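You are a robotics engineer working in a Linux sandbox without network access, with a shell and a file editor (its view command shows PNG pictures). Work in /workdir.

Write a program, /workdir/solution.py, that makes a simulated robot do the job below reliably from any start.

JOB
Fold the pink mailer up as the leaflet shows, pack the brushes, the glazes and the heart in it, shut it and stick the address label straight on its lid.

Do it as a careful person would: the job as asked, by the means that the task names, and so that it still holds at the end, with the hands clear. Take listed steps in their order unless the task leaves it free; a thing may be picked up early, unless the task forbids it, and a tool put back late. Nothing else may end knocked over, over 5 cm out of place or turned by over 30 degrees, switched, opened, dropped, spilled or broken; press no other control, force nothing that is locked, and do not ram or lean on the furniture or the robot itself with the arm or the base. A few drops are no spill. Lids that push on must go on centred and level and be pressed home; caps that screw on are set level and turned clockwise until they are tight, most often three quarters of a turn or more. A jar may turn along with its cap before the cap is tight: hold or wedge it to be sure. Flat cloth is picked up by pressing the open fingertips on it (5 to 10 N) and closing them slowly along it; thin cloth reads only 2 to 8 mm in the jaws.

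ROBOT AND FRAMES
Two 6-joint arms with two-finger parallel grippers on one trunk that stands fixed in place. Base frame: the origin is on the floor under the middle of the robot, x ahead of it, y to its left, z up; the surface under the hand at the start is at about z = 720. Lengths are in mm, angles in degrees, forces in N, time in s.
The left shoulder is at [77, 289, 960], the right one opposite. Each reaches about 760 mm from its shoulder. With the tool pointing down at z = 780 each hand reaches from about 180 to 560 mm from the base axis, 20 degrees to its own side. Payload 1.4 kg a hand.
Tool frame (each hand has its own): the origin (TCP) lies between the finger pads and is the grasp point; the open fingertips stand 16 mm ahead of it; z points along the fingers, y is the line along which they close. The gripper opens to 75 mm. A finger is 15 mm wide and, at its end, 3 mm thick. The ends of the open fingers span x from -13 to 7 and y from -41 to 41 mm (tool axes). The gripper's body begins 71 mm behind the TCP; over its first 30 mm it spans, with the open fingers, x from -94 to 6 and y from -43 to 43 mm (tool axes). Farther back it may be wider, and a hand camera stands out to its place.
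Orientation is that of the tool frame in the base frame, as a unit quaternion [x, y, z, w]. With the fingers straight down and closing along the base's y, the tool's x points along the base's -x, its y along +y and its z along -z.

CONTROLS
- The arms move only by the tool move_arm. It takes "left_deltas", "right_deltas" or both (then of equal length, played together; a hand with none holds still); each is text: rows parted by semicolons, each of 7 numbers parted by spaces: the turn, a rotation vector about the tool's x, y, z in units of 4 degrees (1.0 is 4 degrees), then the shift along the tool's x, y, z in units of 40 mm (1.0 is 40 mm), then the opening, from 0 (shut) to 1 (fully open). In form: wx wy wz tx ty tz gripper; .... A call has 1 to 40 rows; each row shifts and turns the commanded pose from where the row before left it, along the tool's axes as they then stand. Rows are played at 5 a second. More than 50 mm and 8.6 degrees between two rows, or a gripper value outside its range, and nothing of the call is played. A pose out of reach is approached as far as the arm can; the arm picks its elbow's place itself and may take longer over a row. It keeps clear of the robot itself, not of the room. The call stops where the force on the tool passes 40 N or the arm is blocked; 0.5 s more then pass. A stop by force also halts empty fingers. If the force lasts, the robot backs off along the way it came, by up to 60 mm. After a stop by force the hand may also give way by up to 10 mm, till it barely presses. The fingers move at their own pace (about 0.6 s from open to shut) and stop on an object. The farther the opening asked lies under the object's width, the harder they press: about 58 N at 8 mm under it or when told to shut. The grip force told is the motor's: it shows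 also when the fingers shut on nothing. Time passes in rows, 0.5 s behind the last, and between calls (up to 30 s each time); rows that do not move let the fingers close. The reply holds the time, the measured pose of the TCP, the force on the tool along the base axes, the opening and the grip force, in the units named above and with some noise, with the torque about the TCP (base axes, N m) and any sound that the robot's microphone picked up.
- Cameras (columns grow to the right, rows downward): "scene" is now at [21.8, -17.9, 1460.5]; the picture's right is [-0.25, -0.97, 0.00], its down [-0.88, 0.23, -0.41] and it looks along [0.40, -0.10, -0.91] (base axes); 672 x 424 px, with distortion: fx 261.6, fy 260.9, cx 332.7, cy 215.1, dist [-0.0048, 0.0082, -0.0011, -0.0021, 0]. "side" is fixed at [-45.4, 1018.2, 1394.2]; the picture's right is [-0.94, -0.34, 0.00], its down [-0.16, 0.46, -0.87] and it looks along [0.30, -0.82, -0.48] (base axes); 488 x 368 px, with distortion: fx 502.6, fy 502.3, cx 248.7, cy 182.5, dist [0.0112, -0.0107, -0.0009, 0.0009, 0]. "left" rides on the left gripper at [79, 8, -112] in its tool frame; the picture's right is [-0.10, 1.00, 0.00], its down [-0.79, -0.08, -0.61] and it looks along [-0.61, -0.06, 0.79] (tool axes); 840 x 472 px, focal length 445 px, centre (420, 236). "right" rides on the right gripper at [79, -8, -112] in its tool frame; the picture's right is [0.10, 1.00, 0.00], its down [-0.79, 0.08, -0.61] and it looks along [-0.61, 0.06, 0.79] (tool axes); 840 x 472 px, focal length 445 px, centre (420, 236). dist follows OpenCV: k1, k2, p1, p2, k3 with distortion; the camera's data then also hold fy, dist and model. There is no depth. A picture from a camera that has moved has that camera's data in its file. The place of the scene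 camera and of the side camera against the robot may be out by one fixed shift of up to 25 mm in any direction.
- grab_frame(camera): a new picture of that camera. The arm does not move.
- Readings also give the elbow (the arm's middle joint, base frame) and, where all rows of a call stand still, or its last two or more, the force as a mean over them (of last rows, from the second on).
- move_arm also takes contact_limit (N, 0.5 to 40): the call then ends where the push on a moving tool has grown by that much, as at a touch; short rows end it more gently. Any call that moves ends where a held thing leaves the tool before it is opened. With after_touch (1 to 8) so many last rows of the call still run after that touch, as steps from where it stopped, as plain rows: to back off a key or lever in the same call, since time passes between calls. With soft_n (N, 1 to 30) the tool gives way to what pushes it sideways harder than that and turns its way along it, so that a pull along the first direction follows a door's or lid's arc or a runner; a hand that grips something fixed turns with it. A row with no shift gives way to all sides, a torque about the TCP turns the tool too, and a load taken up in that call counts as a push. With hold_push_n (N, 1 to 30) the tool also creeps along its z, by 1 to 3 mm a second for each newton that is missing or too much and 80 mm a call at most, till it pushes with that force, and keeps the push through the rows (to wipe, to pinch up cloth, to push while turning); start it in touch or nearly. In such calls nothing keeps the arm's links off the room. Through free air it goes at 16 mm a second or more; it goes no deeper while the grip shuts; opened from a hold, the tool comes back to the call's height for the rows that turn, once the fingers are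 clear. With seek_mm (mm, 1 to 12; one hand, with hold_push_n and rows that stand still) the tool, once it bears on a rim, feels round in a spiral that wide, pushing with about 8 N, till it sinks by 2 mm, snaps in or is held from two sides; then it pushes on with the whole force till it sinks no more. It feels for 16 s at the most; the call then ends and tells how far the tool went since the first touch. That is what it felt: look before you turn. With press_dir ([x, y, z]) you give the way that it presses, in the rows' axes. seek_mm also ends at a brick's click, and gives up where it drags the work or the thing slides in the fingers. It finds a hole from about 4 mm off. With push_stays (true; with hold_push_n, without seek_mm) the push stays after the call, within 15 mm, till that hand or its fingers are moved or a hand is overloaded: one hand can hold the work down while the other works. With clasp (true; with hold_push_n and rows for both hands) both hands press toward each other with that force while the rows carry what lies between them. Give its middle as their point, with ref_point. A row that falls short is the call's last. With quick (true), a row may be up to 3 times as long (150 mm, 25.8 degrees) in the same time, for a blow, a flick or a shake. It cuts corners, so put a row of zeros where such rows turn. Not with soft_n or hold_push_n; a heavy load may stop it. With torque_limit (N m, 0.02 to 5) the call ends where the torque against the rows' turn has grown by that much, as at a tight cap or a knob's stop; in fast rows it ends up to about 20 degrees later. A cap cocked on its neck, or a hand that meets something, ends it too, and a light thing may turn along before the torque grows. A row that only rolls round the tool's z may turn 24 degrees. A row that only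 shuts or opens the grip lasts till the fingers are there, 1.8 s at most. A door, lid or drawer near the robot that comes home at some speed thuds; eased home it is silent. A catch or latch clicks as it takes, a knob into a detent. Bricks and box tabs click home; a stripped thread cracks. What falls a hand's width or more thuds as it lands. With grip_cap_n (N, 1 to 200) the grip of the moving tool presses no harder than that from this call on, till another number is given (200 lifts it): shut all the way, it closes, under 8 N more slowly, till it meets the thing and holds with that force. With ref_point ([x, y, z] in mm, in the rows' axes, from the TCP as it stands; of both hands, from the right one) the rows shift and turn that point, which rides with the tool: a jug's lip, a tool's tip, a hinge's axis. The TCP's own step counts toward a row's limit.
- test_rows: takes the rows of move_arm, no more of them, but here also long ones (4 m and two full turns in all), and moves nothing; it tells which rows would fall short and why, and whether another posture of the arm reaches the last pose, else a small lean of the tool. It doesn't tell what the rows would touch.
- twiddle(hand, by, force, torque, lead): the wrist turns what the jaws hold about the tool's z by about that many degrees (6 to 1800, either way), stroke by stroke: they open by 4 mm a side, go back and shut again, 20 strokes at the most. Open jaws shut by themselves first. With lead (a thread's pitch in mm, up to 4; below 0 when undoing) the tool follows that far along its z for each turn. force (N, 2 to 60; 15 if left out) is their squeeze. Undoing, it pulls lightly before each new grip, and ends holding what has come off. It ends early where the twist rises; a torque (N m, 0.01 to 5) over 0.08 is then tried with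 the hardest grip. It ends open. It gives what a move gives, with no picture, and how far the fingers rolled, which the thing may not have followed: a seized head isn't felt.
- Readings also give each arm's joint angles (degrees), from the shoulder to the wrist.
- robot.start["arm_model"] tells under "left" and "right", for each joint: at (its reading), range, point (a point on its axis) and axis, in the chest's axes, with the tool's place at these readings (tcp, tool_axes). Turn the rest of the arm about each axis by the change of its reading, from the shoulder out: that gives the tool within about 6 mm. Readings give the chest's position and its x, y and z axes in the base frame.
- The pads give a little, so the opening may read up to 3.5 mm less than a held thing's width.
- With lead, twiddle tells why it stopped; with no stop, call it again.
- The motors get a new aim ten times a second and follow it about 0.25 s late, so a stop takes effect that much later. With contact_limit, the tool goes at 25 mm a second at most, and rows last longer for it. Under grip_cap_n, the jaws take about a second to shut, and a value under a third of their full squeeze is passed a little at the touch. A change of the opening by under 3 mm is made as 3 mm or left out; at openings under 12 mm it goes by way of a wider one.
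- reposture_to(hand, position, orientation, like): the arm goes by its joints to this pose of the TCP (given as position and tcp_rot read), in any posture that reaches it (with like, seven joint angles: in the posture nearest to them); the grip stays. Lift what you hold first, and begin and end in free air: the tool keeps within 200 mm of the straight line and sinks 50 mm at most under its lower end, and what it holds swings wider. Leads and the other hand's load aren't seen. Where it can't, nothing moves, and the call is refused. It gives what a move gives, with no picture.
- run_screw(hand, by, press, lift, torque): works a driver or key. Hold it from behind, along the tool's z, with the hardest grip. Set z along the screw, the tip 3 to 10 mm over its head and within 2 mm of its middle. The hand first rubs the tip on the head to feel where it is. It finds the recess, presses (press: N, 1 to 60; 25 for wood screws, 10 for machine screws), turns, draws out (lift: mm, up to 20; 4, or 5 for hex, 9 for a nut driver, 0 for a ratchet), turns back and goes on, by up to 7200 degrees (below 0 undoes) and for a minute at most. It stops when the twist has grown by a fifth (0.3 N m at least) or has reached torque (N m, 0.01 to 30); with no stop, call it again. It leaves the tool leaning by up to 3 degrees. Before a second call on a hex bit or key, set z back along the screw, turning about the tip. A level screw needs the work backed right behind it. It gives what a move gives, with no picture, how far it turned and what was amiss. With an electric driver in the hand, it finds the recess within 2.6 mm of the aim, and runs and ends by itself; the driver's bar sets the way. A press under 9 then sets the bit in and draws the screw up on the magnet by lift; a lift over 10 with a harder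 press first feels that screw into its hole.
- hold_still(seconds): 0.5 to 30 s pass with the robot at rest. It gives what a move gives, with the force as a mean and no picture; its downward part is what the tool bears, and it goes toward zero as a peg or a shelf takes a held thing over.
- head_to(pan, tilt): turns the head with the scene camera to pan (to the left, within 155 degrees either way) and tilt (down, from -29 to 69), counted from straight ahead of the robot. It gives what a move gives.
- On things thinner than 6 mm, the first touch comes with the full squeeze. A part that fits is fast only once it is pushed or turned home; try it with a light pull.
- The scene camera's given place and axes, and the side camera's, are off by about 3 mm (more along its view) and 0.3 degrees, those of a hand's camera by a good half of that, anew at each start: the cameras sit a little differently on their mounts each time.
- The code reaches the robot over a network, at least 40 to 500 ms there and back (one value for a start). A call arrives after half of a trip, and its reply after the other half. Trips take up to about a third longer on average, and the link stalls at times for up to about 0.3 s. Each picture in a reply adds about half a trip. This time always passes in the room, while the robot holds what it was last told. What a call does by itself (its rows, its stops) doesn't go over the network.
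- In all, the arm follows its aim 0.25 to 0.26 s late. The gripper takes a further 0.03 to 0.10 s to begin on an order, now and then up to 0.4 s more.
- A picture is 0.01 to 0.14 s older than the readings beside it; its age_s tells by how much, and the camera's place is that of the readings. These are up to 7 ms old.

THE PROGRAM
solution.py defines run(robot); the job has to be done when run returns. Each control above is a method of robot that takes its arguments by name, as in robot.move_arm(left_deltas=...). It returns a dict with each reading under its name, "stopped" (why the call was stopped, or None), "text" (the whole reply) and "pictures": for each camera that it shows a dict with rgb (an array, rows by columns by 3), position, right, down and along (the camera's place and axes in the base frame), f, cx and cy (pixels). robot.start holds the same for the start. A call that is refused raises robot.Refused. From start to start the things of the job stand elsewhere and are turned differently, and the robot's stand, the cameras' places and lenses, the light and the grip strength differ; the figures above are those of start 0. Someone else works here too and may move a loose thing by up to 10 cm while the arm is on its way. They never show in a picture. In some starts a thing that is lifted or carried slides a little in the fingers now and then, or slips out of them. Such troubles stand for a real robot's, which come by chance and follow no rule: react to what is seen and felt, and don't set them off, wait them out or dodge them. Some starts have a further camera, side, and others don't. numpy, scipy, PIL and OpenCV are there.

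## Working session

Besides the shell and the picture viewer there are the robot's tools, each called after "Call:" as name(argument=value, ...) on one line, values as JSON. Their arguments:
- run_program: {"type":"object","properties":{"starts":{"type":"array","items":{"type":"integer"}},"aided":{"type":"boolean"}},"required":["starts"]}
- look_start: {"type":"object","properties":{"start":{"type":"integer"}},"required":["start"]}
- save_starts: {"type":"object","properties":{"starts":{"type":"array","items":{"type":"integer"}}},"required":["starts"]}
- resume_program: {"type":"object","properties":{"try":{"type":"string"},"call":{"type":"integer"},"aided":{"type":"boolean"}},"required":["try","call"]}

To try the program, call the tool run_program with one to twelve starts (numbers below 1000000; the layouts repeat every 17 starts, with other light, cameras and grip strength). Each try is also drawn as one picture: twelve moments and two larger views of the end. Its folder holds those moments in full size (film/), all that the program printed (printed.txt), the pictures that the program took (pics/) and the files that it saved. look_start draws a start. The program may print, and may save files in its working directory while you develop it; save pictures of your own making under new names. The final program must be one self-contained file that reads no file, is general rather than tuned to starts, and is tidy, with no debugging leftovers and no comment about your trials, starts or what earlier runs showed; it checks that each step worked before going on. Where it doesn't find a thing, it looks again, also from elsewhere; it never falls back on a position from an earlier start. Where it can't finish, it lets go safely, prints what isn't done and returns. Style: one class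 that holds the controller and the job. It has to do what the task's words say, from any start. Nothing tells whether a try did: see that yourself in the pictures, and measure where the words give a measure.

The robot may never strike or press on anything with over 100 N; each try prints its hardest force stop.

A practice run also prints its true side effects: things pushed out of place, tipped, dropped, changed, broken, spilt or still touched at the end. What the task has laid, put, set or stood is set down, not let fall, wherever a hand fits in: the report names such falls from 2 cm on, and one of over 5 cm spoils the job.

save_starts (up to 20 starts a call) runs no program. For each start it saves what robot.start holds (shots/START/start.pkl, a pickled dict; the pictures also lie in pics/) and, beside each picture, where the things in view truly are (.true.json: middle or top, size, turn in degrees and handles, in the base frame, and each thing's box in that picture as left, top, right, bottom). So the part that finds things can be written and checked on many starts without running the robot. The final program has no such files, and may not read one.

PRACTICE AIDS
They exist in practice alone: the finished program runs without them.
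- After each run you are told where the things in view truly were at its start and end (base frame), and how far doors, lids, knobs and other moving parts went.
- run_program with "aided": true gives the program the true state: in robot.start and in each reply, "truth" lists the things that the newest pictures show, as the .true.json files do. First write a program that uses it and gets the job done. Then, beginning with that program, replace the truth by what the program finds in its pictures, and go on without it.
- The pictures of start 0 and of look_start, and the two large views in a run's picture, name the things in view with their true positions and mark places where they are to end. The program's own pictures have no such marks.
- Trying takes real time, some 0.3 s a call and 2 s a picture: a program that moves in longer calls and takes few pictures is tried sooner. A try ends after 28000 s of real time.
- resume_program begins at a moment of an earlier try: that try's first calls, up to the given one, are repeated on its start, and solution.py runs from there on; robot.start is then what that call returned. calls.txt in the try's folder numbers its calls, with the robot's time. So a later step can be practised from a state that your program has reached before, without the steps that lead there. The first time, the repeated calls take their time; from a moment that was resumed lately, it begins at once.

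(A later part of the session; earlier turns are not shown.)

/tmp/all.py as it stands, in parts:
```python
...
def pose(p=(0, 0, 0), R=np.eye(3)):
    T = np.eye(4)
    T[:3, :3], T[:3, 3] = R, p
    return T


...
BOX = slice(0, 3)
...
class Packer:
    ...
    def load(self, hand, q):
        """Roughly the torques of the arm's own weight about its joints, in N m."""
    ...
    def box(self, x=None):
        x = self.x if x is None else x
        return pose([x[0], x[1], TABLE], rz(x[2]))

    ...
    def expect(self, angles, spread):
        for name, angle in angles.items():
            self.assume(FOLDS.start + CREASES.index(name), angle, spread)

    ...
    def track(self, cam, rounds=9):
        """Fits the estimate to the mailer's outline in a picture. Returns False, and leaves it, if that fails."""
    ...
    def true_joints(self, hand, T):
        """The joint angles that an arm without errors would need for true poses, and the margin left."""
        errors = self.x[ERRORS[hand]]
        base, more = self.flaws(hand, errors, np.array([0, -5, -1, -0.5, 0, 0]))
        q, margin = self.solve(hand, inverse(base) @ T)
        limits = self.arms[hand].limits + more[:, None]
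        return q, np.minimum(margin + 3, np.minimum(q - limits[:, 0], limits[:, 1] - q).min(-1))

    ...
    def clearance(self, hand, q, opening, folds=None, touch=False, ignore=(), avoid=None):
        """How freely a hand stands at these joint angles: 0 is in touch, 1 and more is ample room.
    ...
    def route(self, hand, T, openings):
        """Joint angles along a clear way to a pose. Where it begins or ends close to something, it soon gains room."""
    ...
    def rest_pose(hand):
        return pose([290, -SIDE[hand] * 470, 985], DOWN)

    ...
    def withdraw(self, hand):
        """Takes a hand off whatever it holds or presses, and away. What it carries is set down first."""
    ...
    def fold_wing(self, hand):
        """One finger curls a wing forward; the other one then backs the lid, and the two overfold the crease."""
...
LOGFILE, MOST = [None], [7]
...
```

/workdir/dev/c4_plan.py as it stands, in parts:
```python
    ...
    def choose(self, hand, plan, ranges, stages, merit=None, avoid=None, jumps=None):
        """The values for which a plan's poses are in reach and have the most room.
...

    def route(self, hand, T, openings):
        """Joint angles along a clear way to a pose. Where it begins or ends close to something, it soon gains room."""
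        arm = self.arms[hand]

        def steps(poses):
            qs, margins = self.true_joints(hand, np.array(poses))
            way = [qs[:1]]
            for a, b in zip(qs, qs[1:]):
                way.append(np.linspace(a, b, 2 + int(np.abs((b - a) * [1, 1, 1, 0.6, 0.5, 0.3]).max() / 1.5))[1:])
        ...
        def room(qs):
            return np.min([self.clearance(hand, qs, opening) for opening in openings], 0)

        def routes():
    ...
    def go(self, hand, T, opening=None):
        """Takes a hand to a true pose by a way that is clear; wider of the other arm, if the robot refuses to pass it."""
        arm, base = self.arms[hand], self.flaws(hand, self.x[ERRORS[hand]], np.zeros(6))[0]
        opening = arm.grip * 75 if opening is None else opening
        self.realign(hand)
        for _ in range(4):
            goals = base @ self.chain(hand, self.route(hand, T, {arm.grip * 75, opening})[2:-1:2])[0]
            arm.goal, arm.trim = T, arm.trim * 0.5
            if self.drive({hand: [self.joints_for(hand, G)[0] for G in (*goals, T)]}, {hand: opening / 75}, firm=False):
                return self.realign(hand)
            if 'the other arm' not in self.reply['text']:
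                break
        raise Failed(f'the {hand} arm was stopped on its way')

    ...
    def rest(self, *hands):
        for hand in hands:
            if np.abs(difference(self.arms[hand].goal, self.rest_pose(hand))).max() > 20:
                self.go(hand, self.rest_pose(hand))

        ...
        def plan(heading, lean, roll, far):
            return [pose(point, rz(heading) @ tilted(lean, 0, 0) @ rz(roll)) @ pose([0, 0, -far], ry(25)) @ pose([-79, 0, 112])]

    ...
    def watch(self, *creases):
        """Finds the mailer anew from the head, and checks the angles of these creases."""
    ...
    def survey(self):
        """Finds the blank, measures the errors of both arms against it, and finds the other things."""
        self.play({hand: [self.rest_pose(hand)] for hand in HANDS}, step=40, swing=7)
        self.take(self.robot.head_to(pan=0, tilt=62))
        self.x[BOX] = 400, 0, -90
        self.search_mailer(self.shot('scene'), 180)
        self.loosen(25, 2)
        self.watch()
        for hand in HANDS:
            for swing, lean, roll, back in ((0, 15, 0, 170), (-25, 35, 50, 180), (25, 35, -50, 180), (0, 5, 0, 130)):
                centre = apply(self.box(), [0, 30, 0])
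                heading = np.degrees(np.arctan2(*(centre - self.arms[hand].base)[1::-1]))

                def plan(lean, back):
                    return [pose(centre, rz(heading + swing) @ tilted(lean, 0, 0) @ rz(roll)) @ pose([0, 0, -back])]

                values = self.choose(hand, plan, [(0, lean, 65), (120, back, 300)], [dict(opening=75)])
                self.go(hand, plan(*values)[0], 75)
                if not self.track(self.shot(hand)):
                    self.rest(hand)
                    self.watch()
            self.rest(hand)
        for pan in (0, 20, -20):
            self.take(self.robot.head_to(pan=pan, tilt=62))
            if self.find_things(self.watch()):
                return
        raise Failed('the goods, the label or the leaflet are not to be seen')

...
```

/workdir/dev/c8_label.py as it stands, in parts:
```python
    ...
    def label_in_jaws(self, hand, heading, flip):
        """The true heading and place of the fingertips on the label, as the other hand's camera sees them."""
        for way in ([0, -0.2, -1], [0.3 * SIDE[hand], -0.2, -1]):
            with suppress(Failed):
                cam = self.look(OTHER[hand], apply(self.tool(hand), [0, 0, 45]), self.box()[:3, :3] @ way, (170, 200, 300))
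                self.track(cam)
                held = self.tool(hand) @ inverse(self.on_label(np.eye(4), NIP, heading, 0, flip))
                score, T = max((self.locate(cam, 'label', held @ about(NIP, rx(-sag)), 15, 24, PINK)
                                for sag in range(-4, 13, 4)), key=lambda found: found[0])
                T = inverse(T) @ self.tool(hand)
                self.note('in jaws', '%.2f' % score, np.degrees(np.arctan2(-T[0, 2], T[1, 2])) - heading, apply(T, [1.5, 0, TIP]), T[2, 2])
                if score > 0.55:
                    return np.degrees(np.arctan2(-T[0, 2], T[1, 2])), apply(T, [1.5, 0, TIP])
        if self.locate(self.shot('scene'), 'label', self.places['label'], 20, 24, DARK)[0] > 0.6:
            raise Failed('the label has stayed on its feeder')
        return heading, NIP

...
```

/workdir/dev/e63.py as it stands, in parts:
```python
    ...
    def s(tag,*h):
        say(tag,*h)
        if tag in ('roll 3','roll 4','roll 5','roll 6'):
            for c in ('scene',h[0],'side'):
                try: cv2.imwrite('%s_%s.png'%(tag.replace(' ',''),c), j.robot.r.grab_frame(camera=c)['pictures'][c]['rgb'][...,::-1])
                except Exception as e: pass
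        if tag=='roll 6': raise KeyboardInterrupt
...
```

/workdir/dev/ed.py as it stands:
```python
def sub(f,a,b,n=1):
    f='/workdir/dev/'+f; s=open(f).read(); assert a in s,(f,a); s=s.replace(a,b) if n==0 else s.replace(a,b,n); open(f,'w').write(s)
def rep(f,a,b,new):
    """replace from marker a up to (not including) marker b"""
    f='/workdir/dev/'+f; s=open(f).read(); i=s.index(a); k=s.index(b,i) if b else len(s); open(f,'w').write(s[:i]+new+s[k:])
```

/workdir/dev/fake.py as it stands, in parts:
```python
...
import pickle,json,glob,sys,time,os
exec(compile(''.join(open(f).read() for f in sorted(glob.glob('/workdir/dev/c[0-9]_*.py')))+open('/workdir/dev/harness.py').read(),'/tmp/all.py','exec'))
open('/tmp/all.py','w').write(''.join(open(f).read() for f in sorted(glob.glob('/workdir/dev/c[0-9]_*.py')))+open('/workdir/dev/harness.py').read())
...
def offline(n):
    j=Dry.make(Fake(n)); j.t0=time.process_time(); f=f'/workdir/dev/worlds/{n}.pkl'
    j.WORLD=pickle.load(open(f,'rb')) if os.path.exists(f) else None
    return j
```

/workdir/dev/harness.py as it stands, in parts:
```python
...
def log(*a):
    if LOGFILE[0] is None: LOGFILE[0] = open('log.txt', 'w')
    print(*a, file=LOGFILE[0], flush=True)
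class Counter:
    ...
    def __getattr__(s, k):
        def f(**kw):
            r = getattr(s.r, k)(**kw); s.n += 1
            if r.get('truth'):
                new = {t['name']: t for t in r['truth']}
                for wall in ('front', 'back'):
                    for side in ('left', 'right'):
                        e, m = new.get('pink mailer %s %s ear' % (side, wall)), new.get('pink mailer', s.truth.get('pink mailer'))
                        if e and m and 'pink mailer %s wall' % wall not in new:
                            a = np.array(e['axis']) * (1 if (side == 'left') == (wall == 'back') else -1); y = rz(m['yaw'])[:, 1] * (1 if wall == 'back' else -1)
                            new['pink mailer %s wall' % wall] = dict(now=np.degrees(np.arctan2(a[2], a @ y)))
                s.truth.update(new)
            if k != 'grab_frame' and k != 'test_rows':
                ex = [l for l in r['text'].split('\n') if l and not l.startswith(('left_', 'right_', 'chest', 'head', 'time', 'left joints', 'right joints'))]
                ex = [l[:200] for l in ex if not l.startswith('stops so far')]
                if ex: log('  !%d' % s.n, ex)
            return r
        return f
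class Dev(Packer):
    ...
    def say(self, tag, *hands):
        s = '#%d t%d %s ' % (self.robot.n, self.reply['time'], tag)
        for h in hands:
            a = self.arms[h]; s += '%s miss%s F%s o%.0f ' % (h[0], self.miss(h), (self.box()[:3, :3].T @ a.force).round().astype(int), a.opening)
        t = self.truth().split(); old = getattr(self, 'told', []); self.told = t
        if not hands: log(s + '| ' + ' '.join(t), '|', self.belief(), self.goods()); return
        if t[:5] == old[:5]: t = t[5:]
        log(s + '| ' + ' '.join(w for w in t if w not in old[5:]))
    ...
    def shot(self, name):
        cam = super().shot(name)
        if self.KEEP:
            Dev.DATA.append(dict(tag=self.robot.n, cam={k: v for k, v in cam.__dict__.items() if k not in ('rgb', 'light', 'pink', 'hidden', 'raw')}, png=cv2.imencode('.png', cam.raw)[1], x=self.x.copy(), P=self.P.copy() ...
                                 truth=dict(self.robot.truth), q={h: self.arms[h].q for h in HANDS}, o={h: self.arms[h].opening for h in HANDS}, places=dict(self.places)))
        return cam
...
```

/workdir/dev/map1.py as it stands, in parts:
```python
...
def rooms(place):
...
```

```bash
cd /workdir; sed -n '/def shot/,/def loosen/p' dev/c2_see.py | head -50; sed -n '/def view_of\|def flat_view\|def overhead/,$p' dev/c2_see.py | head -5; sed -n 205,323p dev/c2_see.py; cat /tmp/f1.txt
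```

```text
    def shot(self, name):
        """A new picture, with its camera's data and the measures of colour that are used."""
        return self.develop(name, self.robot.grab_frame(camera=name)['pictures'][name])

    def develop(self, name, picture):
        R = Rotation.from_matrix(np.array([picture[k] for k in ('right', 'down', 'along')]).T).as_matrix()
        rgb = cv2.GaussianBlur(picture['rgb'].astype(np.float32), (0, 0), 0.8)
        light = rgb.mean(-1)
        cam = SimpleNamespace(
            name=name, told=pose(picture['position'], R), fx=picture['f'], fy=picture.get('fy', picture['f']),
            cx=picture['cx'], cy=picture['cy'], dist=picture.get('dist'), raw=picture['rgb'], rgb=rgb,
            light=light, pink=(rgb[..., 0] + rgb[..., 2] - 2 * rgb[..., 1]) / (light + 8))
        if name in HANDS:
            arm = self.arms[name]
            cam.q, cam.way, cam.load = arm.q, arm.way, self.load(name, arm.q)
        cam.hidden = self.robot_mask(cam)
        return cam

    def camera(self, cam, x=None):
        """The true pose of a picture's camera."""
        e = (self.x if x is None else x)[ERRORS[cam.name]]
        if cam.name == 'scene':
            return pose(cam.told[:3, 3] + e[:3], turn(e[3:]) @ cam.told[:3, :3])
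        return self.offset(cam.name, cam.q, e, cam.way, cam.load) @ cam.told @ nudge(e[11:17])

    def robot_mask(self, cam):
        """Where the robot may hide things in a picture."""
        T, mask = self.camera(cam), np.zeros(cam.light.shape, np.uint8)
        solids = [[(x, y, z) for x in (-100, 158) for y in (-480, 480) for z in (830, 900)]]
        for hand, arm in self.arms.items():
            for side in (-1, 1):
                solids.append(apply(self.tool(hand), [(x, side * (arm.opening / 2 + y), z) for z, back, thick in FINGER
                                                      for x in (back - 2, 9) for y in (-2, thick + 2)]))
            solids.append(apply(self.tool(hand), [(x, y, z) for x in (-95, 9) for y in (-50, 50) for z in (-50, -90)]))
            if hand != cam.name:
                p = self.chain(hand, arm.q)[1]
                solids.append(apply(self.tool(hand), [(x, y, z) for x in (0, 98) for y in (-22, 22) for z in (-104, -140)]))
                for centre in np.concatenate([np.linspace(p[a], p[b], 12) for a, b in ((0, 2), (2, 3), (3, 4))]):
                    uv, depth = project(cam, T, centre)
                    if depth > 60 and np.abs(uv).max() < 3000:
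                        cv2.circle(mask, (int(uv[0]), int(uv[1])), int(cam.fx * 62 / depth), 1, -1)
        for corners in solids:
            uv, depth = project(cam, T, np.array(corners, float))
            if (depth > 15).sum() > 3:
                cv2.fillConvexPoly(mask, cv2.convexHull(np.int32(np.clip(uv[depth > 15], -9999, 9999))), 1)
        return mask.astype(np.float32)

    # ------------------------------------------------------------ following the mailer

    def box(self, x=None):
        if wrong:
            self.expect({name: angles[fit.argmax()]}, 6)
        return wrong

    # ------------------------------------------------------------ finding the other things

    @staticmethod
    def paint(look, yaw, scale, slant, ground):
        """A thing as it is redrawn from above, and the area to compare. `slant` is where its sides show."""
        size = int(np.linalg.norm(look[0], axis=1).max() / scale) + 1
        image, area = np.full((2 * size + 1, 2 * size + 1, 3), ground, np.uint8), np.zeros((2 * size + 1,) * 2, np.uint8)

        def fill(canvas, outline, colour, shift=0.0):
            corners = (outline @ rz(yaw)[:2, :2].T + shift) / scale + size
            cv2.fillPoly(canvas, [np.round(corners * 16).astype(np.int32)], colour, cv2.LINE_8, 4)

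        fill(area, look[0], 1)
        for outline, colour, height in look[1:]:
            for depth in np.arange(0, height, scale):
                fill(image, outline, np.multiply(colour, 0.6 if sum(colour) > 200 else 0.8).tolist(), slant * depth)
        for outline, colour, _ in look[1:]:
            fill(image, outline, colour)
        return cv2.GaussianBlur(image.astype(np.float32), (0, 0), 0.8), area.astype(np.float32)

    def match(self, cam, name, frame, reach, yaws, scale, ground):
        """The best likeness of a thing whose top lies in the plane of a frame, and its pose there."""
        eye = apply(inverse(frame), self.camera(cam)[:3, 3])
        half = (np.linalg.norm(LOOKS[name][0], axis=1).max() // scale + 1 + np.ceil(np.divide(reach, scale))) * scale
        seen = np.float32(self.top_view(cam, 1 - cam.hidden, frame, half, scale) > 0.99)
        view = (self.top_view(cam, cam.rgb, frame, half, scale) - 128) * seen[..., None]
        channels, squares, best = cv2.split(view), (view ** 2).sum(-1), (-1.0, frame)

        def sums(image, template):
            return cv2.matchTemplate(image, template, cv2.TM_CCORR).astype(float)

        for yaw in yaws:
            image, area = self.paint(LOOKS[name], yaw, scale, eye[:2] / eye[2], ground)
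            image = (image - image[area > 0].mean(0)) * area[..., None]
            count = np.maximum(sums(seen, area), 1)
            view_sum = np.array([sums(channel, area) for channel in channels])
            image_sum = np.array([sums(seen, channel) for channel in cv2.split(image)])
            both = sums(view, image) - (view_sum * image_sum).sum(0) / count
            view_spread = sums(squares, area) - (view_sum ** 2).sum(0) / count
            image_spread = sums(seen, (image ** 2).sum(-1)) - (image_sum ** 2).sum(0) / count
            whole = (image ** 2).sum()
            score = both / np.sqrt(np.maximum(view_spread, 0.15 * whole) * np.maximum(image_spread, 0.7 * whole))
            v, u = np.unravel_index(score.argmax(), score.shape)
            if score[v, u] > best[0]:
                shift = (np.array([u, v]) - (np.array(score.shape[::-1]) - 1) / 2) * scale
                best = (score[v, u], frame @ pose([*shift, 0], rz(yaw)))
        return best

    def locate(self, cam, name, frame, reach, swing, ground):
        """Seeks a thing within a reach and a swing of a frame, coarsely and then finely."""
        fine = np.linalg.norm(self.camera(cam)[:3, 3] - frame[:3, 3]) / cam.fx * 0.7
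        coarse = max(np.ptp(LOOKS[name][0], axis=0).min() / 24, 1.4 * fine)
        frame = self.match(cam, name, frame, np.multiply(reach, (1, 1)), np.arange(-swing, swing + 1, 6), coarse, ground)[1]
        frame = self.match(cam, name, frame, (2 * coarse,) * 2, np.arange(-6, 6.1, 2), (coarse * fine) ** 0.5, ground)[1]
        return self.match(cam, name, frame, (coarse,) * 2, np.arange(-1.5, 1.6, 0.5), fine, ground)

    def keep(self, name, T):
        """Notes where the top of a thing is, and the room that it takes up."""
        self.places[name] = T
        if name in GOODS:
            self.things[name] = block(T, GOODS[name].length, GOODS[name].width, -GOODS[name].height, 0)
        elif name == 'leaflet':
            self.things[name] = prism(T @ pose(R=rx(-25)), oblong(440, 300, 150), -200, 310)
        else:
            self.things[name] = prism(T, *{'board': (oblong(174, 244), -BOARD, 0), 'label': (oblong(56, 82), -4, 3),
                                           'feeder': (oblong(124, 122, 45), -FEEDER, 0)}[name])

    def find_things(self, cam):
        """Finds the furnishings, the board, the goods and the feeder in a picture of the whole table."""
        view = self.top_view(cam, cam.rgb * (1 - cam.hidden[..., None]), pose([550, 0, TABLE]), (350, 900), 5.0)
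        x, y, light = np.arange(200, 901, 5), np.arange(-900, 901, 5), view.mean(-1)
        green = (view[..., 1] - view[..., 0]) / (light + 8)
        table, wood = (green > 0) & (light > 60), (green < -0.1) & (view[..., 2] < 0.9 * view[..., 1])
        middle, far = np.abs(y) < 450, x > 450
        off = (table[middle].sum(0) < 0.15 * wood[middle].sum(0)) & (x < 450)
        self.edge = x[off].max(initial=0) + 5
        bare = table[:, far].sum(1) < 0.1 * (light[:, far] > 0).sum(1)
        for hand, s in SIDE.items():
            side = np.abs(y[bare & (-s * y > 400)]).min(initial=900) + 30
            self.things[hand + ' furniture'] = block(pose([800, -s * (side + 300), 0]), 800, 600, 0, 900 if s < 0 else 2000)
        for name, centre, top, reach, swing, ground in (
                ('leaflet', (720, 0), 0, (300, 250), 42, GREEN), ('feeder', (420, -420), FEEDER, 280, 66, GREEN),
                ('glazes', (450, 330), BOARD + GOODS['glazes'].height, 330, 180, WOOD)):
            score, T = self.locate(cam, name, pose([*centre, TABLE + top], rz(-90)), reach, swing, ground)
            self.note('found', name, '%.2f' % score, T[:3, 3])
            if score < 0.5:
                return False
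            self.keep(name, T)
        self.keep('label', self.places['feeder'])
        board = pose([0, 0, -GOODS['glazes'].height]) @ self.places['glazes']
        self.keep('board', self.locate(cam, 'board', board, 60, 18, GREEN)[1])
        for name, y in (('brushes', 75), ('heart', -75)):
            self.keep(name, board @ pose([0, y, GOODS[name].height], rz(-90 * (name == 'heart'))))
            self.seek(cam, name, 60, 180)
        return True

    def ground(self, point):
        """The height over the table, and the colour, of what lies under a point."""
        if (np.abs(apply(inverse(self.box()), point)[:2]) < (98, 62)).all():
            return CARD, SHADED_PINK
        return (BOARD, WOOD) if distance(self.things['board'], np.array([*point[:2], TABLE + 1])) < 0 else (0, GREEN)

    def seek(self, cam, name, reach, swing):
        """Looks in a picture for one of the goods, within a reach of where it was. Returns whether it is there."""
        last, found = self.places[name], [(0.0, None)]
        for height, colour in {self.ground(last[:3, 3])} if reach < 100 else {(CARD, SHADED_PINK), (BOARD, WOOD), (0, GREEN)}:
            frame = pose([0, 0, TABLE + height + GOODS[name].height - last[2, 3]]) @ last
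            score, T = self.locate(cam, name, frame, reach, swing, colour)
            found.append((score - 0.15 * (self.ground(T[:3, 3])[0] != height), T))
        score, T = max(found, key=lambda entry: entry[0])
        self.note('seek', cam.name, name, '%.2f' % score, T is not None and difference(T, last)[[0, 1, 5]])
        if score < (0.5 if reach < 50 else 0.6):
            return False
        self.keep(name, T)
        return True
```

```bash
cd /workdir/dev; cat > /tmp/t36.py <<'EOF'
exec(open('/workdir/dev/fake.py').read())
LOGFILE[0]=sys.stdout
j=offline(2); n,t,d=pickle.load(open('/workdir/runs/074_start36/ck_tray.pkl','rb'))
for k in ('x','P','things','places','edge','arms'): setattr(j,k,d[k])
j.expect({'left wing':86},1); j.x[BOX]=348.3,-9.9,-78.3
g=j.fold_wing('right'); next(g); L=g.gi_frame.f_locals; j.planned=j.box()
j.arms['right'].goal=L['path'][0]; j.arms['right'].grip=20/75
above=L['holder'].path[0]; print(above[:3,3],above[:3,2],above[:3,0]); print('right',L['path'][0][:3,3],L['path'][0][:3,2])
for up in (0,20,40,60,90,130,160):
    for back in (0,1):
        T=(above@pose([0,0,-up])) if back else pose([0,0,up])@above
        q,m=j.true_joints('left',T[None]); print(up,back,q.round(),m.round(),[j.clearance('left',q,o).round(1) for o in (30,75)], j.clearance('left',q,75,avoid=np.array([[0,0,9e3,1.]])).round(1))
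print(j.true_joints('left',j.rest_pose('left')[None])[0], j.arms['left'].grip)
try: j.route('left',above,{75,30}); print('ok')
except Failed as e: print(e)
EOF
python3 /tmp/t36.py; cat /tmp/f1.txt
```

```text
[344.2  15.5 769.3] [ 0.6  0.2 -0.8] [-0.7 -0.3 -0.6]
right [ 470.9 -159.   881.4] [-0.2  0.8 -0.6]
0 0 [[ 56.  37. 109.  25. 127.  76.]] [45.] [array([0.8]), array([-0.1])] [-0.1]
0 1 [[ 56.  37. 109.  25. 127.  76.]] [45.] [array([0.8]), array([-0.1])] [-0.1]
20 0 [[ 56.  34. 108.  28. 127.  76.]] [45.] [array([1.]), array([0.2])] [0.2]
20 1 [[ 58.  35. 108.  29. 128.  78.]] [43.] [array([1.2]), array([0.2])] [0.2]
40 0 [[ 56.  32. 107.  32. 127.  76.]] [45.] [array([1.]), array([0.6])] [0.6]
40 1 [[ 60.  33. 108.  34. 128.  80.]] [40.] [array([0.3]), array([0.3])] [0.3]
60 0 [[ 56.  29. 105.  36. 127.  75.]] [45.] [array([1.1]), array([0.6])] [0.6]
60 1 [[ 62.  31. 106.  38. 128.  83.]] [38.] [array([-0.5]), array([-0.5])] [-0.5]
90 0 [[ 56.  26. 103.  42. 127.  75.]] [45.] [array([1.1]), array([0.6])] [0.6]
90 1 [[ 65.  28. 104.  45. 128.  86.]] [34.] [array([-1.8]), array([-1.8])] [-1.8]
130 0 [[ 56.  23.  97.  50. 127.  75.]] [38.] [array([2.9]), array([2.9])] [2.9]
130 1 [[ 69.  26.  99.  55. 128.  91.]] [29.] [array([-1.5]), array([-1.5])] [-1.5]
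160 0 [[ 56.  22.  93.  56. 127.  75.]] [32.] [array([4.4]), array([4.4])] [4.4]
160 1 [[ 71.  25.  95.  62. 128.  95.]] [25.] [array([0.2]), array([0.2])] [0.2]
[[-32.3  11.   92.7  77.7  90.1 -32.3]] 0.40800000000000003
there is no clear way for the left hand
```

```bash
cd /workdir/dev; cat > /tmp/p4.py <<'EOF'
from ed import *
sub('c4_plan.py', "def route(self, hand, T, openings):", "def route(self, hand, T, opening):")
sub('c4_plan.py', """            return np.min([self.clearance(hand, qs, opening) for opening in openings], 0)
""", """            rooms, early = self.clearance(hand, qs, opening), min(len(qs) - 1, 6)
            rooms[:early] = np.minimum(rooms[:early], self.clearance(hand, qs[:early], arm.grip * 75))
            return rooms
""")
sub('c4_plan.py', "{arm.grip * 75, opening})", "opening)")
sub('c4_plan.py', """                values = self.choose(hand, plan, [(0, lean, 65), (120, back, 300)], [dict(opening=75)])
                self.go(hand, plan(*values)[0], 75)
                if not self.track(self.shot(hand)):
                    self.rest(hand)
                    self.watch()
""", """                with suppress(Failed):
                    values = self.choose(hand, plan, [(0, lean, 65), (120, back, 300)], [dict(opening=75)])
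                    self.go(hand, plan(*values)[0], 75)
                    if self.track(self.shot(hand)):
                        continue
                self.withdraw(hand)
                self.watch()
""")
sub('harness.py', """                if ex: log('  !%d' % s.n, ex)
""", """                if ex: log('  !%d' % s.n, ex)
                if 'would meet' in r['text']: log('   q', r['left_joint angles'], r['right_joint angles'], r['left_opening'], r['right_opening'])
""")
EOF
PYTHONPATH=. python3 /tmp/p4.py; ps aux | grep fmap | head -3; cat /tmp/f1.txt
```

```text
agent    12467  0.0  0.0   4320  2656 ?        S    05:38   0:00 grep fmap
```

```bash
cd /workdir; python3 - <<'EOF'
import pickle,cv2,numpy as np
from types import SimpleNamespace
D=pickle.load(open('runs/074_start35/data.pkl','rb'))
S=[d for d in D if d['tag']>640]
print([(d['tag'],d['cam']['name']) for d in S])
ims=[]
for d in S:
    if d['tag'] in (661,662,707,708,747,748,745,746,752,751) and d['cam']['name']!='scene':
        m=cv2.resize(cv2.imdecode(d['png'],1)[...,::-1],(630,354)).copy(); cv2.putText(m,str(d['tag']),(5,20),0,0.6,(0,255,255)); ims.append(m)
ims=ims[:4]
while len(ims)<4: ims.append(ims[0]*0)
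cv2.imwrite('/tmp/m.png',np.vstack([np.hstack(ims[:2]),np.hstack(ims[2:4])]))
EOF
```

```text
[(641, 'left'), (655, 'scene'), (657, 'left'), (659, 'scene'), (661, 'left'), (663, 'scene'), (665, 'left'), (667, 'scene'), (669, 'left'), (671, 'scene'), (673, 'left'), (675, 'scene'), (680, 'scene'), (682, 'left'), (693, 'left'), (708, 'left'), (711, 'left'), (728, 'left'), (737, 'left'), (747, 'left'), (749, 'scene'), (751, 'right'), (753, 'scene'), (755, 'right'), (757, 'scene'), (760, 'right'), (762, 'scene'), (764, 'right'), (766, 'scene'), (768, 'right'), (770, 'scene'), (771, 'scene')]
```

View /tmp/m.png

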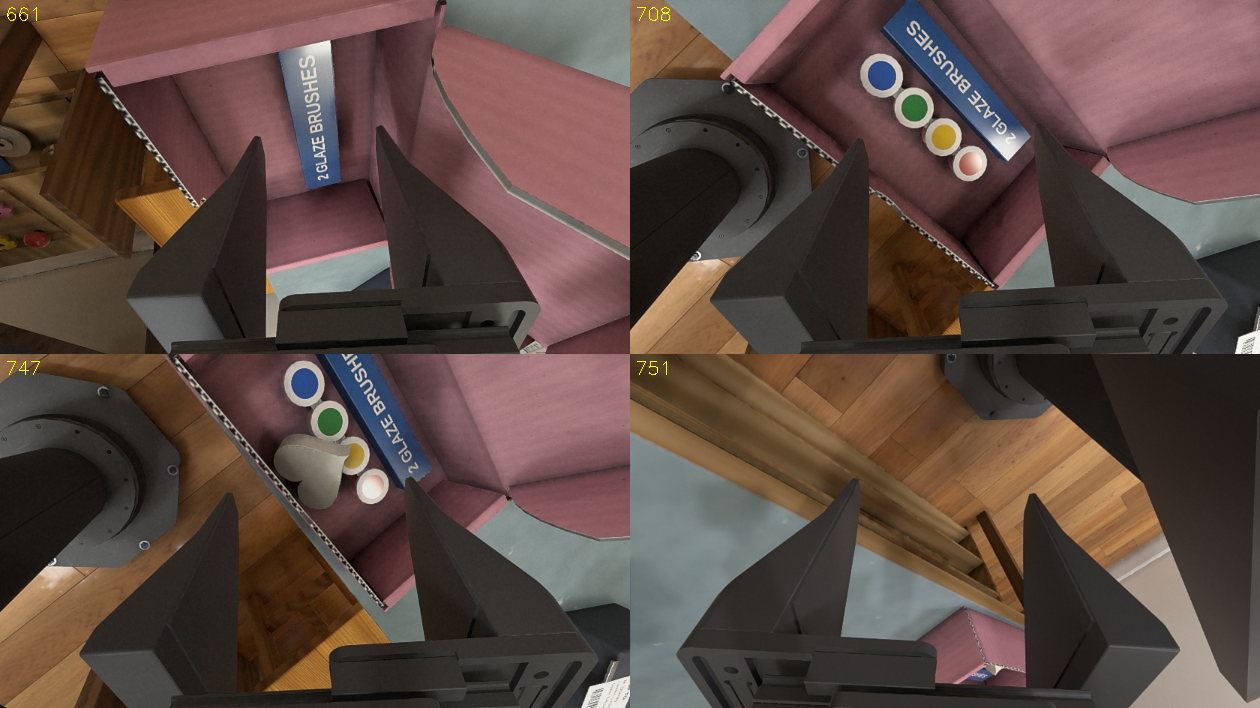

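```bash
cd /workdir; cat /tmp/f1.txt | head -120; wc -l dev/c*.py; ps aux | grep fmap | head
```

```text
   324 dev/c0_head.py
   131 dev/c1_arm.py
   323 dev/c2_see.py
   113 dev/c3_move.py
   324 dev/c4_plan.py
   574 dev/c5_fold.py
   107 dev/c6_lid.py
   149 dev/c7_pack.py
   161 dev/c8_label.py
   102 dev/c9_job.py
  2308 total
agent    12511  0.0  0.0   4320  2628 ?        S    05:39   0:00 grep fmap
```

```bash
cd /workdir; cat dev/c0_head.py
```

```text
"""Fold a roll-end mailer, pack it, shut it and label it, with two soft arms and their cameras."""
import re
from contextlib import suppress
from itertools import chain, islice
from types import SimpleNamespace

import cv2
import numpy as np
from scipy.ndimage import map_coordinates
from scipy.spatial.distance import cdist
from scipy.spatial.transform import Rotation

HANDS = ('left', 'right')
OTHER = {'left': 'right', 'right': 'left'}
SIDE = {'left': -1, 'right': 1}     # sign of the mailer's X on each hand's side
TABLE = 720.0                       # height of the table top
CARD = 2.5                          # thickness of the card
TIP = 16.0                          # the fingertips stand this far ahead of the TCP
PINCH = 56.0                        # the opening with which the fingers come down over a standing panel
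APART = 30.0                        # the arms are kept this far apart, unless the robot asks for more
DOWN = np.diag([-1.0, 1.0, -1.0])   # tool pointing down, camera toward the robot
STIFFNESS = np.array([80, 80, 80, 10, 10, 10.0])            # of the joints, N m a radian
FRICTION = np.array([0.2, 0.6, 0.48, 0.25, 0.2, 0.22])      # degrees by which the joints trail
# A finger from its tip backward: z, the x of its sloping back, its thickness. Its front is at x = 7.
FINGER = ((16, -4, 2), (8, -11, 3.5), (0, -18, 5), (-9, -27, 7), (-19, -38, 11), (-30, -50, 15),
          (-38, -72, 18), (-46, -95, 21), (-58, -95, 22))


class Failed(Exception):
    """A step of the job could not be done."""


# ---------------------------------------------------------------- geometry

def unit(v):
    v = np.asarray(v, float)
    return v / np.linalg.norm(v)


def turn(vector):
    """Rotation matrix of a rotation vector in degrees."""
    return cv2.Rodrigues(np.radians(np.asarray(vector, float)))[0]


def rx(a):
    return turn([a, 0, 0])


def ry(a):
    return turn([0, a, 0])


def rz(a):
    return turn([0, 0, a])


def rotvec(R):
    return np.degrees(Rotation.from_matrix(R).as_rotvec())


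def pose(p=(0, 0, 0), R=np.eye(3)):
    T = np.eye(4)
    T[:3, :3], T[:3, 3] = R, p
    return T


def inverse(T):
    return pose(-T[:3, :3].T @ T[:3, 3], T[:3, :3].T)


def about(point, R):
    """The motion that turns by R about a point."""
    return pose(point - R @ point, R)


def apply(T, points):
    return np.asarray(points, float) @ T[:3, :3].T + T[:3, 3]


def nudge(v):
    return pose(v[:3], turn(v[3:6]))


def difference(A, B):
    """Shift and turn that lead from pose B to pose A, along the outer axes."""
    return np.r_[A[:3, 3] - B[:3, 3], rotvec(A[:3, :3] @ B[:3, :3].T)]


def blend(A, B, share):
    d = difference(B, A) * share
    return pose(A[:3, 3] + d[:3], turn(d[3:]) @ A[:3, :3])


def between(A, B, step, swing):
    """Poses after A up to B, at most `step` mm and `swing` degrees apart."""
    d = difference(B, A)
    n = int(max(1, np.ceil(np.linalg.norm(d[:3]) / step), np.ceil(np.linalg.norm(d[3:]) / swing)))
    return [blend(A, B, i / n) for i in range(1, n + 1)]


def wrap(angle, period=360.0):
    return (angle + period / 2) % period - period / 2


def project(cam, T, points):
    """Pixels and depths of points, seen by a camera at pose T."""
    c = (points - T[:3, 3]) @ T[:3, :3]
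    depth = np.maximum(c[..., 2], 1.0)
    x, y = c[..., 0] / depth, c[..., 1] / depth
    if cam.dist is not None:
        k1, k2, p1, p2, k3 = cam.dist
        r2 = np.minimum(x * x + y * y, 4.0)
        k = 1 + r2 * (k1 + r2 * (k2 + r2 * k3))
        x, y = (x * k + 2 * p1 * x * y + p2 * (r2 + 2 * x * x),
                y * k + 2 * p2 * x * y + p1 * (r2 + 2 * y * y))
    return np.stack([cam.fx * x + cam.cx, cam.fy * y + cam.cy], -1), c[..., 2]


def sample(image, uv, outside=np.nan):
    return map_coordinates(image, [uv[..., 1], uv[..., 0]], order=1, cval=outside)


def prism(T, outline, low, high):
    """A convex, anticlockwise outline drawn out along the z of a frame."""
    corners = np.array(outline, float)
    edges = np.roll(corners, -1, 0) - corners
    normals = edges[:, ::-1] * [1, -1] / np.linalg.norm(edges, axis=1)[:, None]
    return SimpleNamespace(T=T, normals=normals, limits=(normals * corners).sum(1), low=low, high=high)


def oblong(length, width, y=0.0):
    return np.array([(1, -1), (1, 1), (-1, 1), (-1, -1)]) * [length / 2, width / 2] + [0, y]


def disc(radius, x=0.0):
    t = np.linspace(0, 2 * np.pi, 24, endpoint=False)
    return np.c_[x + radius * np.cos(t), radius * np.sin(t)]


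def block(T, length, width, low, high):
    return prism(T, oblong(length, width), low, high)


def distance(solid, points):
    p = (points - solid.T[:3, 3]) @ solid.T[:3, :3]
    across = (p[..., :2] @ solid.normals.T - solid.limits).max(-1)
    up = np.maximum(solid.low - p[..., 2], p[..., 2] - solid.high)
    return np.where((across > 0) & (up > 0), np.hypot(across, up), np.maximum(across, up))


PLATE = block(pose([-42, 0, 0]), 400, 960, 802, 903)        # the slab that the arms stand on


def tilted(forward, leftward, twist):
    """The tool pointing down, twisted about the vertical, its fingers then swung forward and to the left."""
    return turn([leftward, -forward, 0]) @ rz(twist) @ DOWN


def hand_shape(opening):
    """Balls (x, y, z, radius) that cover the hand, in the tool's frame."""
    balls = [(x, s * (opening / 2 + y), z, 0)
             for z, back, thick in FINGER for x in np.linspace(back, 7, 2 + int(-back / 24))
             for s in (-1, 1) for y in (0, thick)]
    balls += [(x, y, -62, 6) for x in (-89, -45, 0) for y in (-44, 44)]
    balls += [(x, y, -84, 15) for x in (-79, -44, -9) for y in (-28, 0, 28)]
    balls += [(-44, 0, -118, 34), (-44, 0, -142, 34), (10, 0, -122, 16), (45, 0, -125, 18), (76, 0, -122, 26)]
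    return np.array(balls, float)


SHUT_TIP = np.array([(x, s * np.interp(-z, -np.array(FINGER)[:, 0], np.array(FINGER)[:, 2]), z)
                     for z in np.arange(TIP, -46, -2) for s in (-1, 1)
                     for x in (7, np.interp(-z, -np.array(FINGER)[:, 0], np.array(FINGER)[:, 1]))])


# ---------------------------------------------------------------- the mailer
# Its frame: origin on the table under the middle of the floor, X to the right, Y toward the lid.

def make_panels():
    """Each panel: parent, a point on its crease, the crease's direction, outline in the flat blank."""
    def whole(half):
        return half + [(-x, y) for x, y in half[::-1]]

    panels = {
        'floor': (None, (0, 0), (1, 0), whole([(98.2, -59), (98.2, 59)])),
        'front': ('floor', (0, -59), (-1, 0),
                  whole([(4, -111.5), (9, -115.5), (11, -121.9), (95, -121.9), (95, -59)])),
        'back': ('floor', (0, 59), (1, 0), whole([(95, 59), (95, 122)])),
        'lid': ('back', (0, 122), (1, 0), whole([(87.7, 122), (87.7, 236.5)])),
        'flap': ('lid', (0, 236.5), (1, 0),
                 whole([(82.7, 236.5), (82.7, 273), (80, 283), (72, 291.3), (61, 294.2)])),
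    }
    ear = [(95, 62), (146, 62), (150, 66), (150, 104), (124, 118.3), (95, 120)]
    for hand, s in SIDE.items():
        for name, parent, x, outline in (
                ('front ear', 'front', 95, [(x, -y) for x, y in ear[::-1]]),
                ('back ear', 'back', 95, ear),
                ('outer', 'floor', 98.2, [(98.2, -60.5), (161.2, -60.5), (161.2, 60.5), (98.2, 60.5)]),
                ('top', hand + ' outer', 161.2,
                 [(161.2, -56.7), (168.2, -56.4), (168.2, 56.4), (161.2, 56.7)]),
                ('inner', hand + ' top', 168.2,
                 [(168.2, -56.4), (229.3, -53.5), (229.3, 53.5), (168.2, 56.4)]),
                ('wing', 'lid', 87.7, [(87.7, 124), (97, 126.3), (105, 130), (115, 138), (128.3, 152.7),
                                       (141.1, 174.5), (141.1, 212), (87.7, 230.5)])):
            panels[f'{hand} {name}'] = (parent, (s * x, 0), (0, -s), [(s * u, v) for u, v in outline][::s])
    return panels


def rim_points(outline, spacing=4.0):
    """Points along an anticlockwise outline, with their outward normals."""
    points, normals = [], []
    corners = np.array(outline, float)
    for a, b in zip(corners, np.roll(corners, -1, 0)):
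        length = np.linalg.norm(b - a)
        d = (b - a) / length
        for t in np.linspace(2, length - 2, int(length / spacing)):
            points.append([*(a + d * t), CARD / 2])
            normals.append([d[1], -d[0], 0])
    return np.array(points), np.array(normals)


PANELS = make_panels()
CREASES = [name for name in PANELS if name != 'floor']
WALL = {hand: [f'{hand} {part}' for part in ('outer', 'top', 'inner', 'front ear', 'back ear')] for hand in HANDS}
HULLS = {name: prism(None, cv2.convexHull(np.float32(panel[3]))[:, 0], 0, CARD) for name, panel in PANELS.items()}
SPANS = {'back': (0, 93), 'outer': (0, 90), 'inner': (0, 125), 'lid': (-58, 91)}     # the angles that creases may have
SHUT = {'lid': 90, 'flap': 89}
RIMS = {name: rim_points(panel[3]) for name, panel in PANELS.items()}


def crease_frame(name):
    """A frame on a panel's crease in the flat blank: x along the crease, y across the panel."""
    _, point, axis, _ = PANELS[name]
    return pose([*point, CARD / 2], rz(np.degrees(np.arctan2(axis[1], axis[0]))))


def spring(name, angle):
    """The torque in N mm with which a crease resists being bent this far for the first time."""
    length = np.ptp(apply(inverse(crease_frame(name)), [(*p, 0) for p in PANELS[name][3]])[:, 0])
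    return 0.017 * length * (8.4 + 0.4 * angle)


def panel_poses(angles):
    """For each panel the motion that takes it from the flat blank to its place at these crease angles."""
    poses = {'floor': np.eye(4)}
    for name in CREASES:
        parent, point, axis, _ = PANELS[name]
        R = turn(np.array([*axis, 0]) * angles.get(name, 0.0))
        poses[name] = poses[parent] @ about(np.array([*point, CARD / 2]), R)
    return poses


# The stages of rolling a side wall: the angles of its three creases, how far from its crease a finger bears on the
# inner wall, about how far the jaws are open, and the push across that wall and along it.
CURL = np.array([(0, 0, 0, 45, 0, 0.5, 2), (20, 8, 22, 45, 0, 1, 1), (42, 16, 26, 45, 40, 1, 0),
                 (65, 16, 32, 44, 70, 0.5, 0), (84, 18, 38, 42, 66, 0.3, 0), (84, 28, 62, 36, 52, 2, 0),
                 (86, 32, 90, 32, 38, 3, 0), (89, 35, 114, 30, 25, 2.5, 0), (90, 55, 123, 28, 10, 1, 0)])

# Where the mailer is best placed for a step: its x, y and turn, and how much each may differ. Then spots beside it (X toward
# the working hand, Y) with the least x that keeps that hand off the robot and the most distance from its shoulder.
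WISHES = {
    'ear': ((400, -40, -90), (60, 110, 25), [(150, 90, 300, 500)]),
    'front': ((395, -40, -90), (50, 110, 30), [(40, -122, 262, 470)]),
    'side': ((400, -40, -90), (60, 110, 25), [(230, 0, 290, 470), (330, 0, 250, 999)]),
    'back': ((400, -40, -90), (50, 110, 25), [(95, 100, 440, 468)]),
    'first wall': ((400, -40, -90), (50, 110, 15), [(-95, 100, 452, 468), (95, -120, 256, 999), (330, 10, 250, 999)]),
    'second wall': ((410, -40, -90), (50, 110, 15), [(95, -120, 256, 999), (330, 10, 250, 999)]),
    'lid': ((412, -30, -91), (25, 70, 8), [(30, -130, 275, 999)]),
}

# The goods: their measures (the jaws close across the width), where along their length they are gripped, and in the
# tray their turn, the row in which they are set down and the row to which they are then nudged.
GOODS = {
    'brushes': SimpleNamespace(length=130, width=28, height=16, handle=0, yaw=0, row=10, end=43.5),
    'glazes': SimpleNamespace(length=112, width=26, height=18, handle=0, yaw=0, row=1, end=16.5),
    'heart': SimpleNamespace(length=49, width=54, height=17, handle=-10, yaw=90, row=-24, end=-24),
}
LABEL = pose([22, 2, 65.5])         # the label's place on the lid
NIP = np.array([0, -27.0, 0])       # where the fingertips pinch the label
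VIEW = pose([30, 0, -70])           # from a grip back to where the hand's camera sees the whole thing between the fingers


# ---------------------------------------------------------------- how things look from above

WHITE, WOOD, DARK, GREEN = (205, 203, 190), (140, 103, 62), (48, 50, 52), (115, 128, 125)
PINK, SHADED_PINK = (185, 120, 125), (128, 80, 84)


def make_looks():
    """Each thing: the area that is compared, then its patches as outline, colour and the height of their sides."""
    t = np.linspace(0, 2 * np.pi, 60, endpoint=False)
    heart = 1.69 * np.c_[5 * np.cos(2 * t) - 13 * np.cos(t) + 2 * np.cos(3 * t) + np.cos(4 * t) - 2.54, 16 * np.sin(t) ** 3]
    pots = list(zip((-43, -14.3, 14.3, 43), ((165, 50, 42), (212, 175, 35), (62, 130, 65), (48, 88, 155))))
    label = [(oblong(50, 76), WHITE, 0), (oblong(37, 13, -22), (120, 120, 112), 0)]
    label += [(oblong(length, 4.5, y) + [length / 2 - 21, 0], (140, 138, 130), 0)
              for length, y in ((30, 29), (31, 16), (40, 7), (41, -2))]
    return {
        'brushes': [oblong(148, 46), (oblong(130, 28), (55, 92, 145), 16), (oblong(113, 9), (115, 135, 165), 0)],
        'glazes': [oblong(128, 42), *[(disc(13, x), WHITE, 18) for x, _ in pots], *[(disc(8.8, x), c, 0) for x, c in pots]],
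        'heart': [disc(38, -2), (heart, WHITE, 17)],
        'board': [np.r_[oblong(210, 280)[[0, 1, 2, 3, 0]], oblong(140, 205)[[0, 1, 2, 3, 0]]], (oblong(170, 240), WOOD, 10)],
        'label': [oblong(62, 88), *label],
        'feeder': [oblong(160, 190, 30), (oblong(120, 110, 49), DARK, 75), *label],
        'leaflet': [oblong(480, 44, -8), (oblong(420, 60, 30), WHITE, 0)],
    }


LOOKS = make_looks()
BOARD, FEEDER = 10.0, 75.0      # heights of the goods' board and of the label's feeder


# ---------------------------------------------------------------- what is estimated
# One Gaussian estimate holds the mailer's place and creases and the errors of the cameras and arms.

BOX = slice(0, 3)
FOLDS = slice(3, 3 + len(CREASES))
ERRORS = {'scene': slice(FOLDS.stop, FOLDS.stop + 6),
          'left': slice(FOLDS.stop + 6, FOLDS.stop + 26),
          'right': slice(FOLDS.stop + 26, FOLDS.stop + 46)}
STATES = ERRORS['right'].stop
SCENE_SPREAD = [12, 12, 15, 0.3, 0.3, 0.3]
# An arm's errors: six joint offsets, shift and tilt of its base, the camera's mount, sag of the wrist.
ARM_SPREAD = [0.7, 0.8, 0.6, 3, 2.5, 3, 9, 4, 2, 0.5, 0.6, 1.5, 1.5, 2.5, 0.2, 0.2, 0.2, 0.02, 0.2, 0.4]
SHOT_SPREAD = [0.4, 0.4, 0.4, 0.08, 0.08, 0.08]     # what differs from one picture to the next
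```

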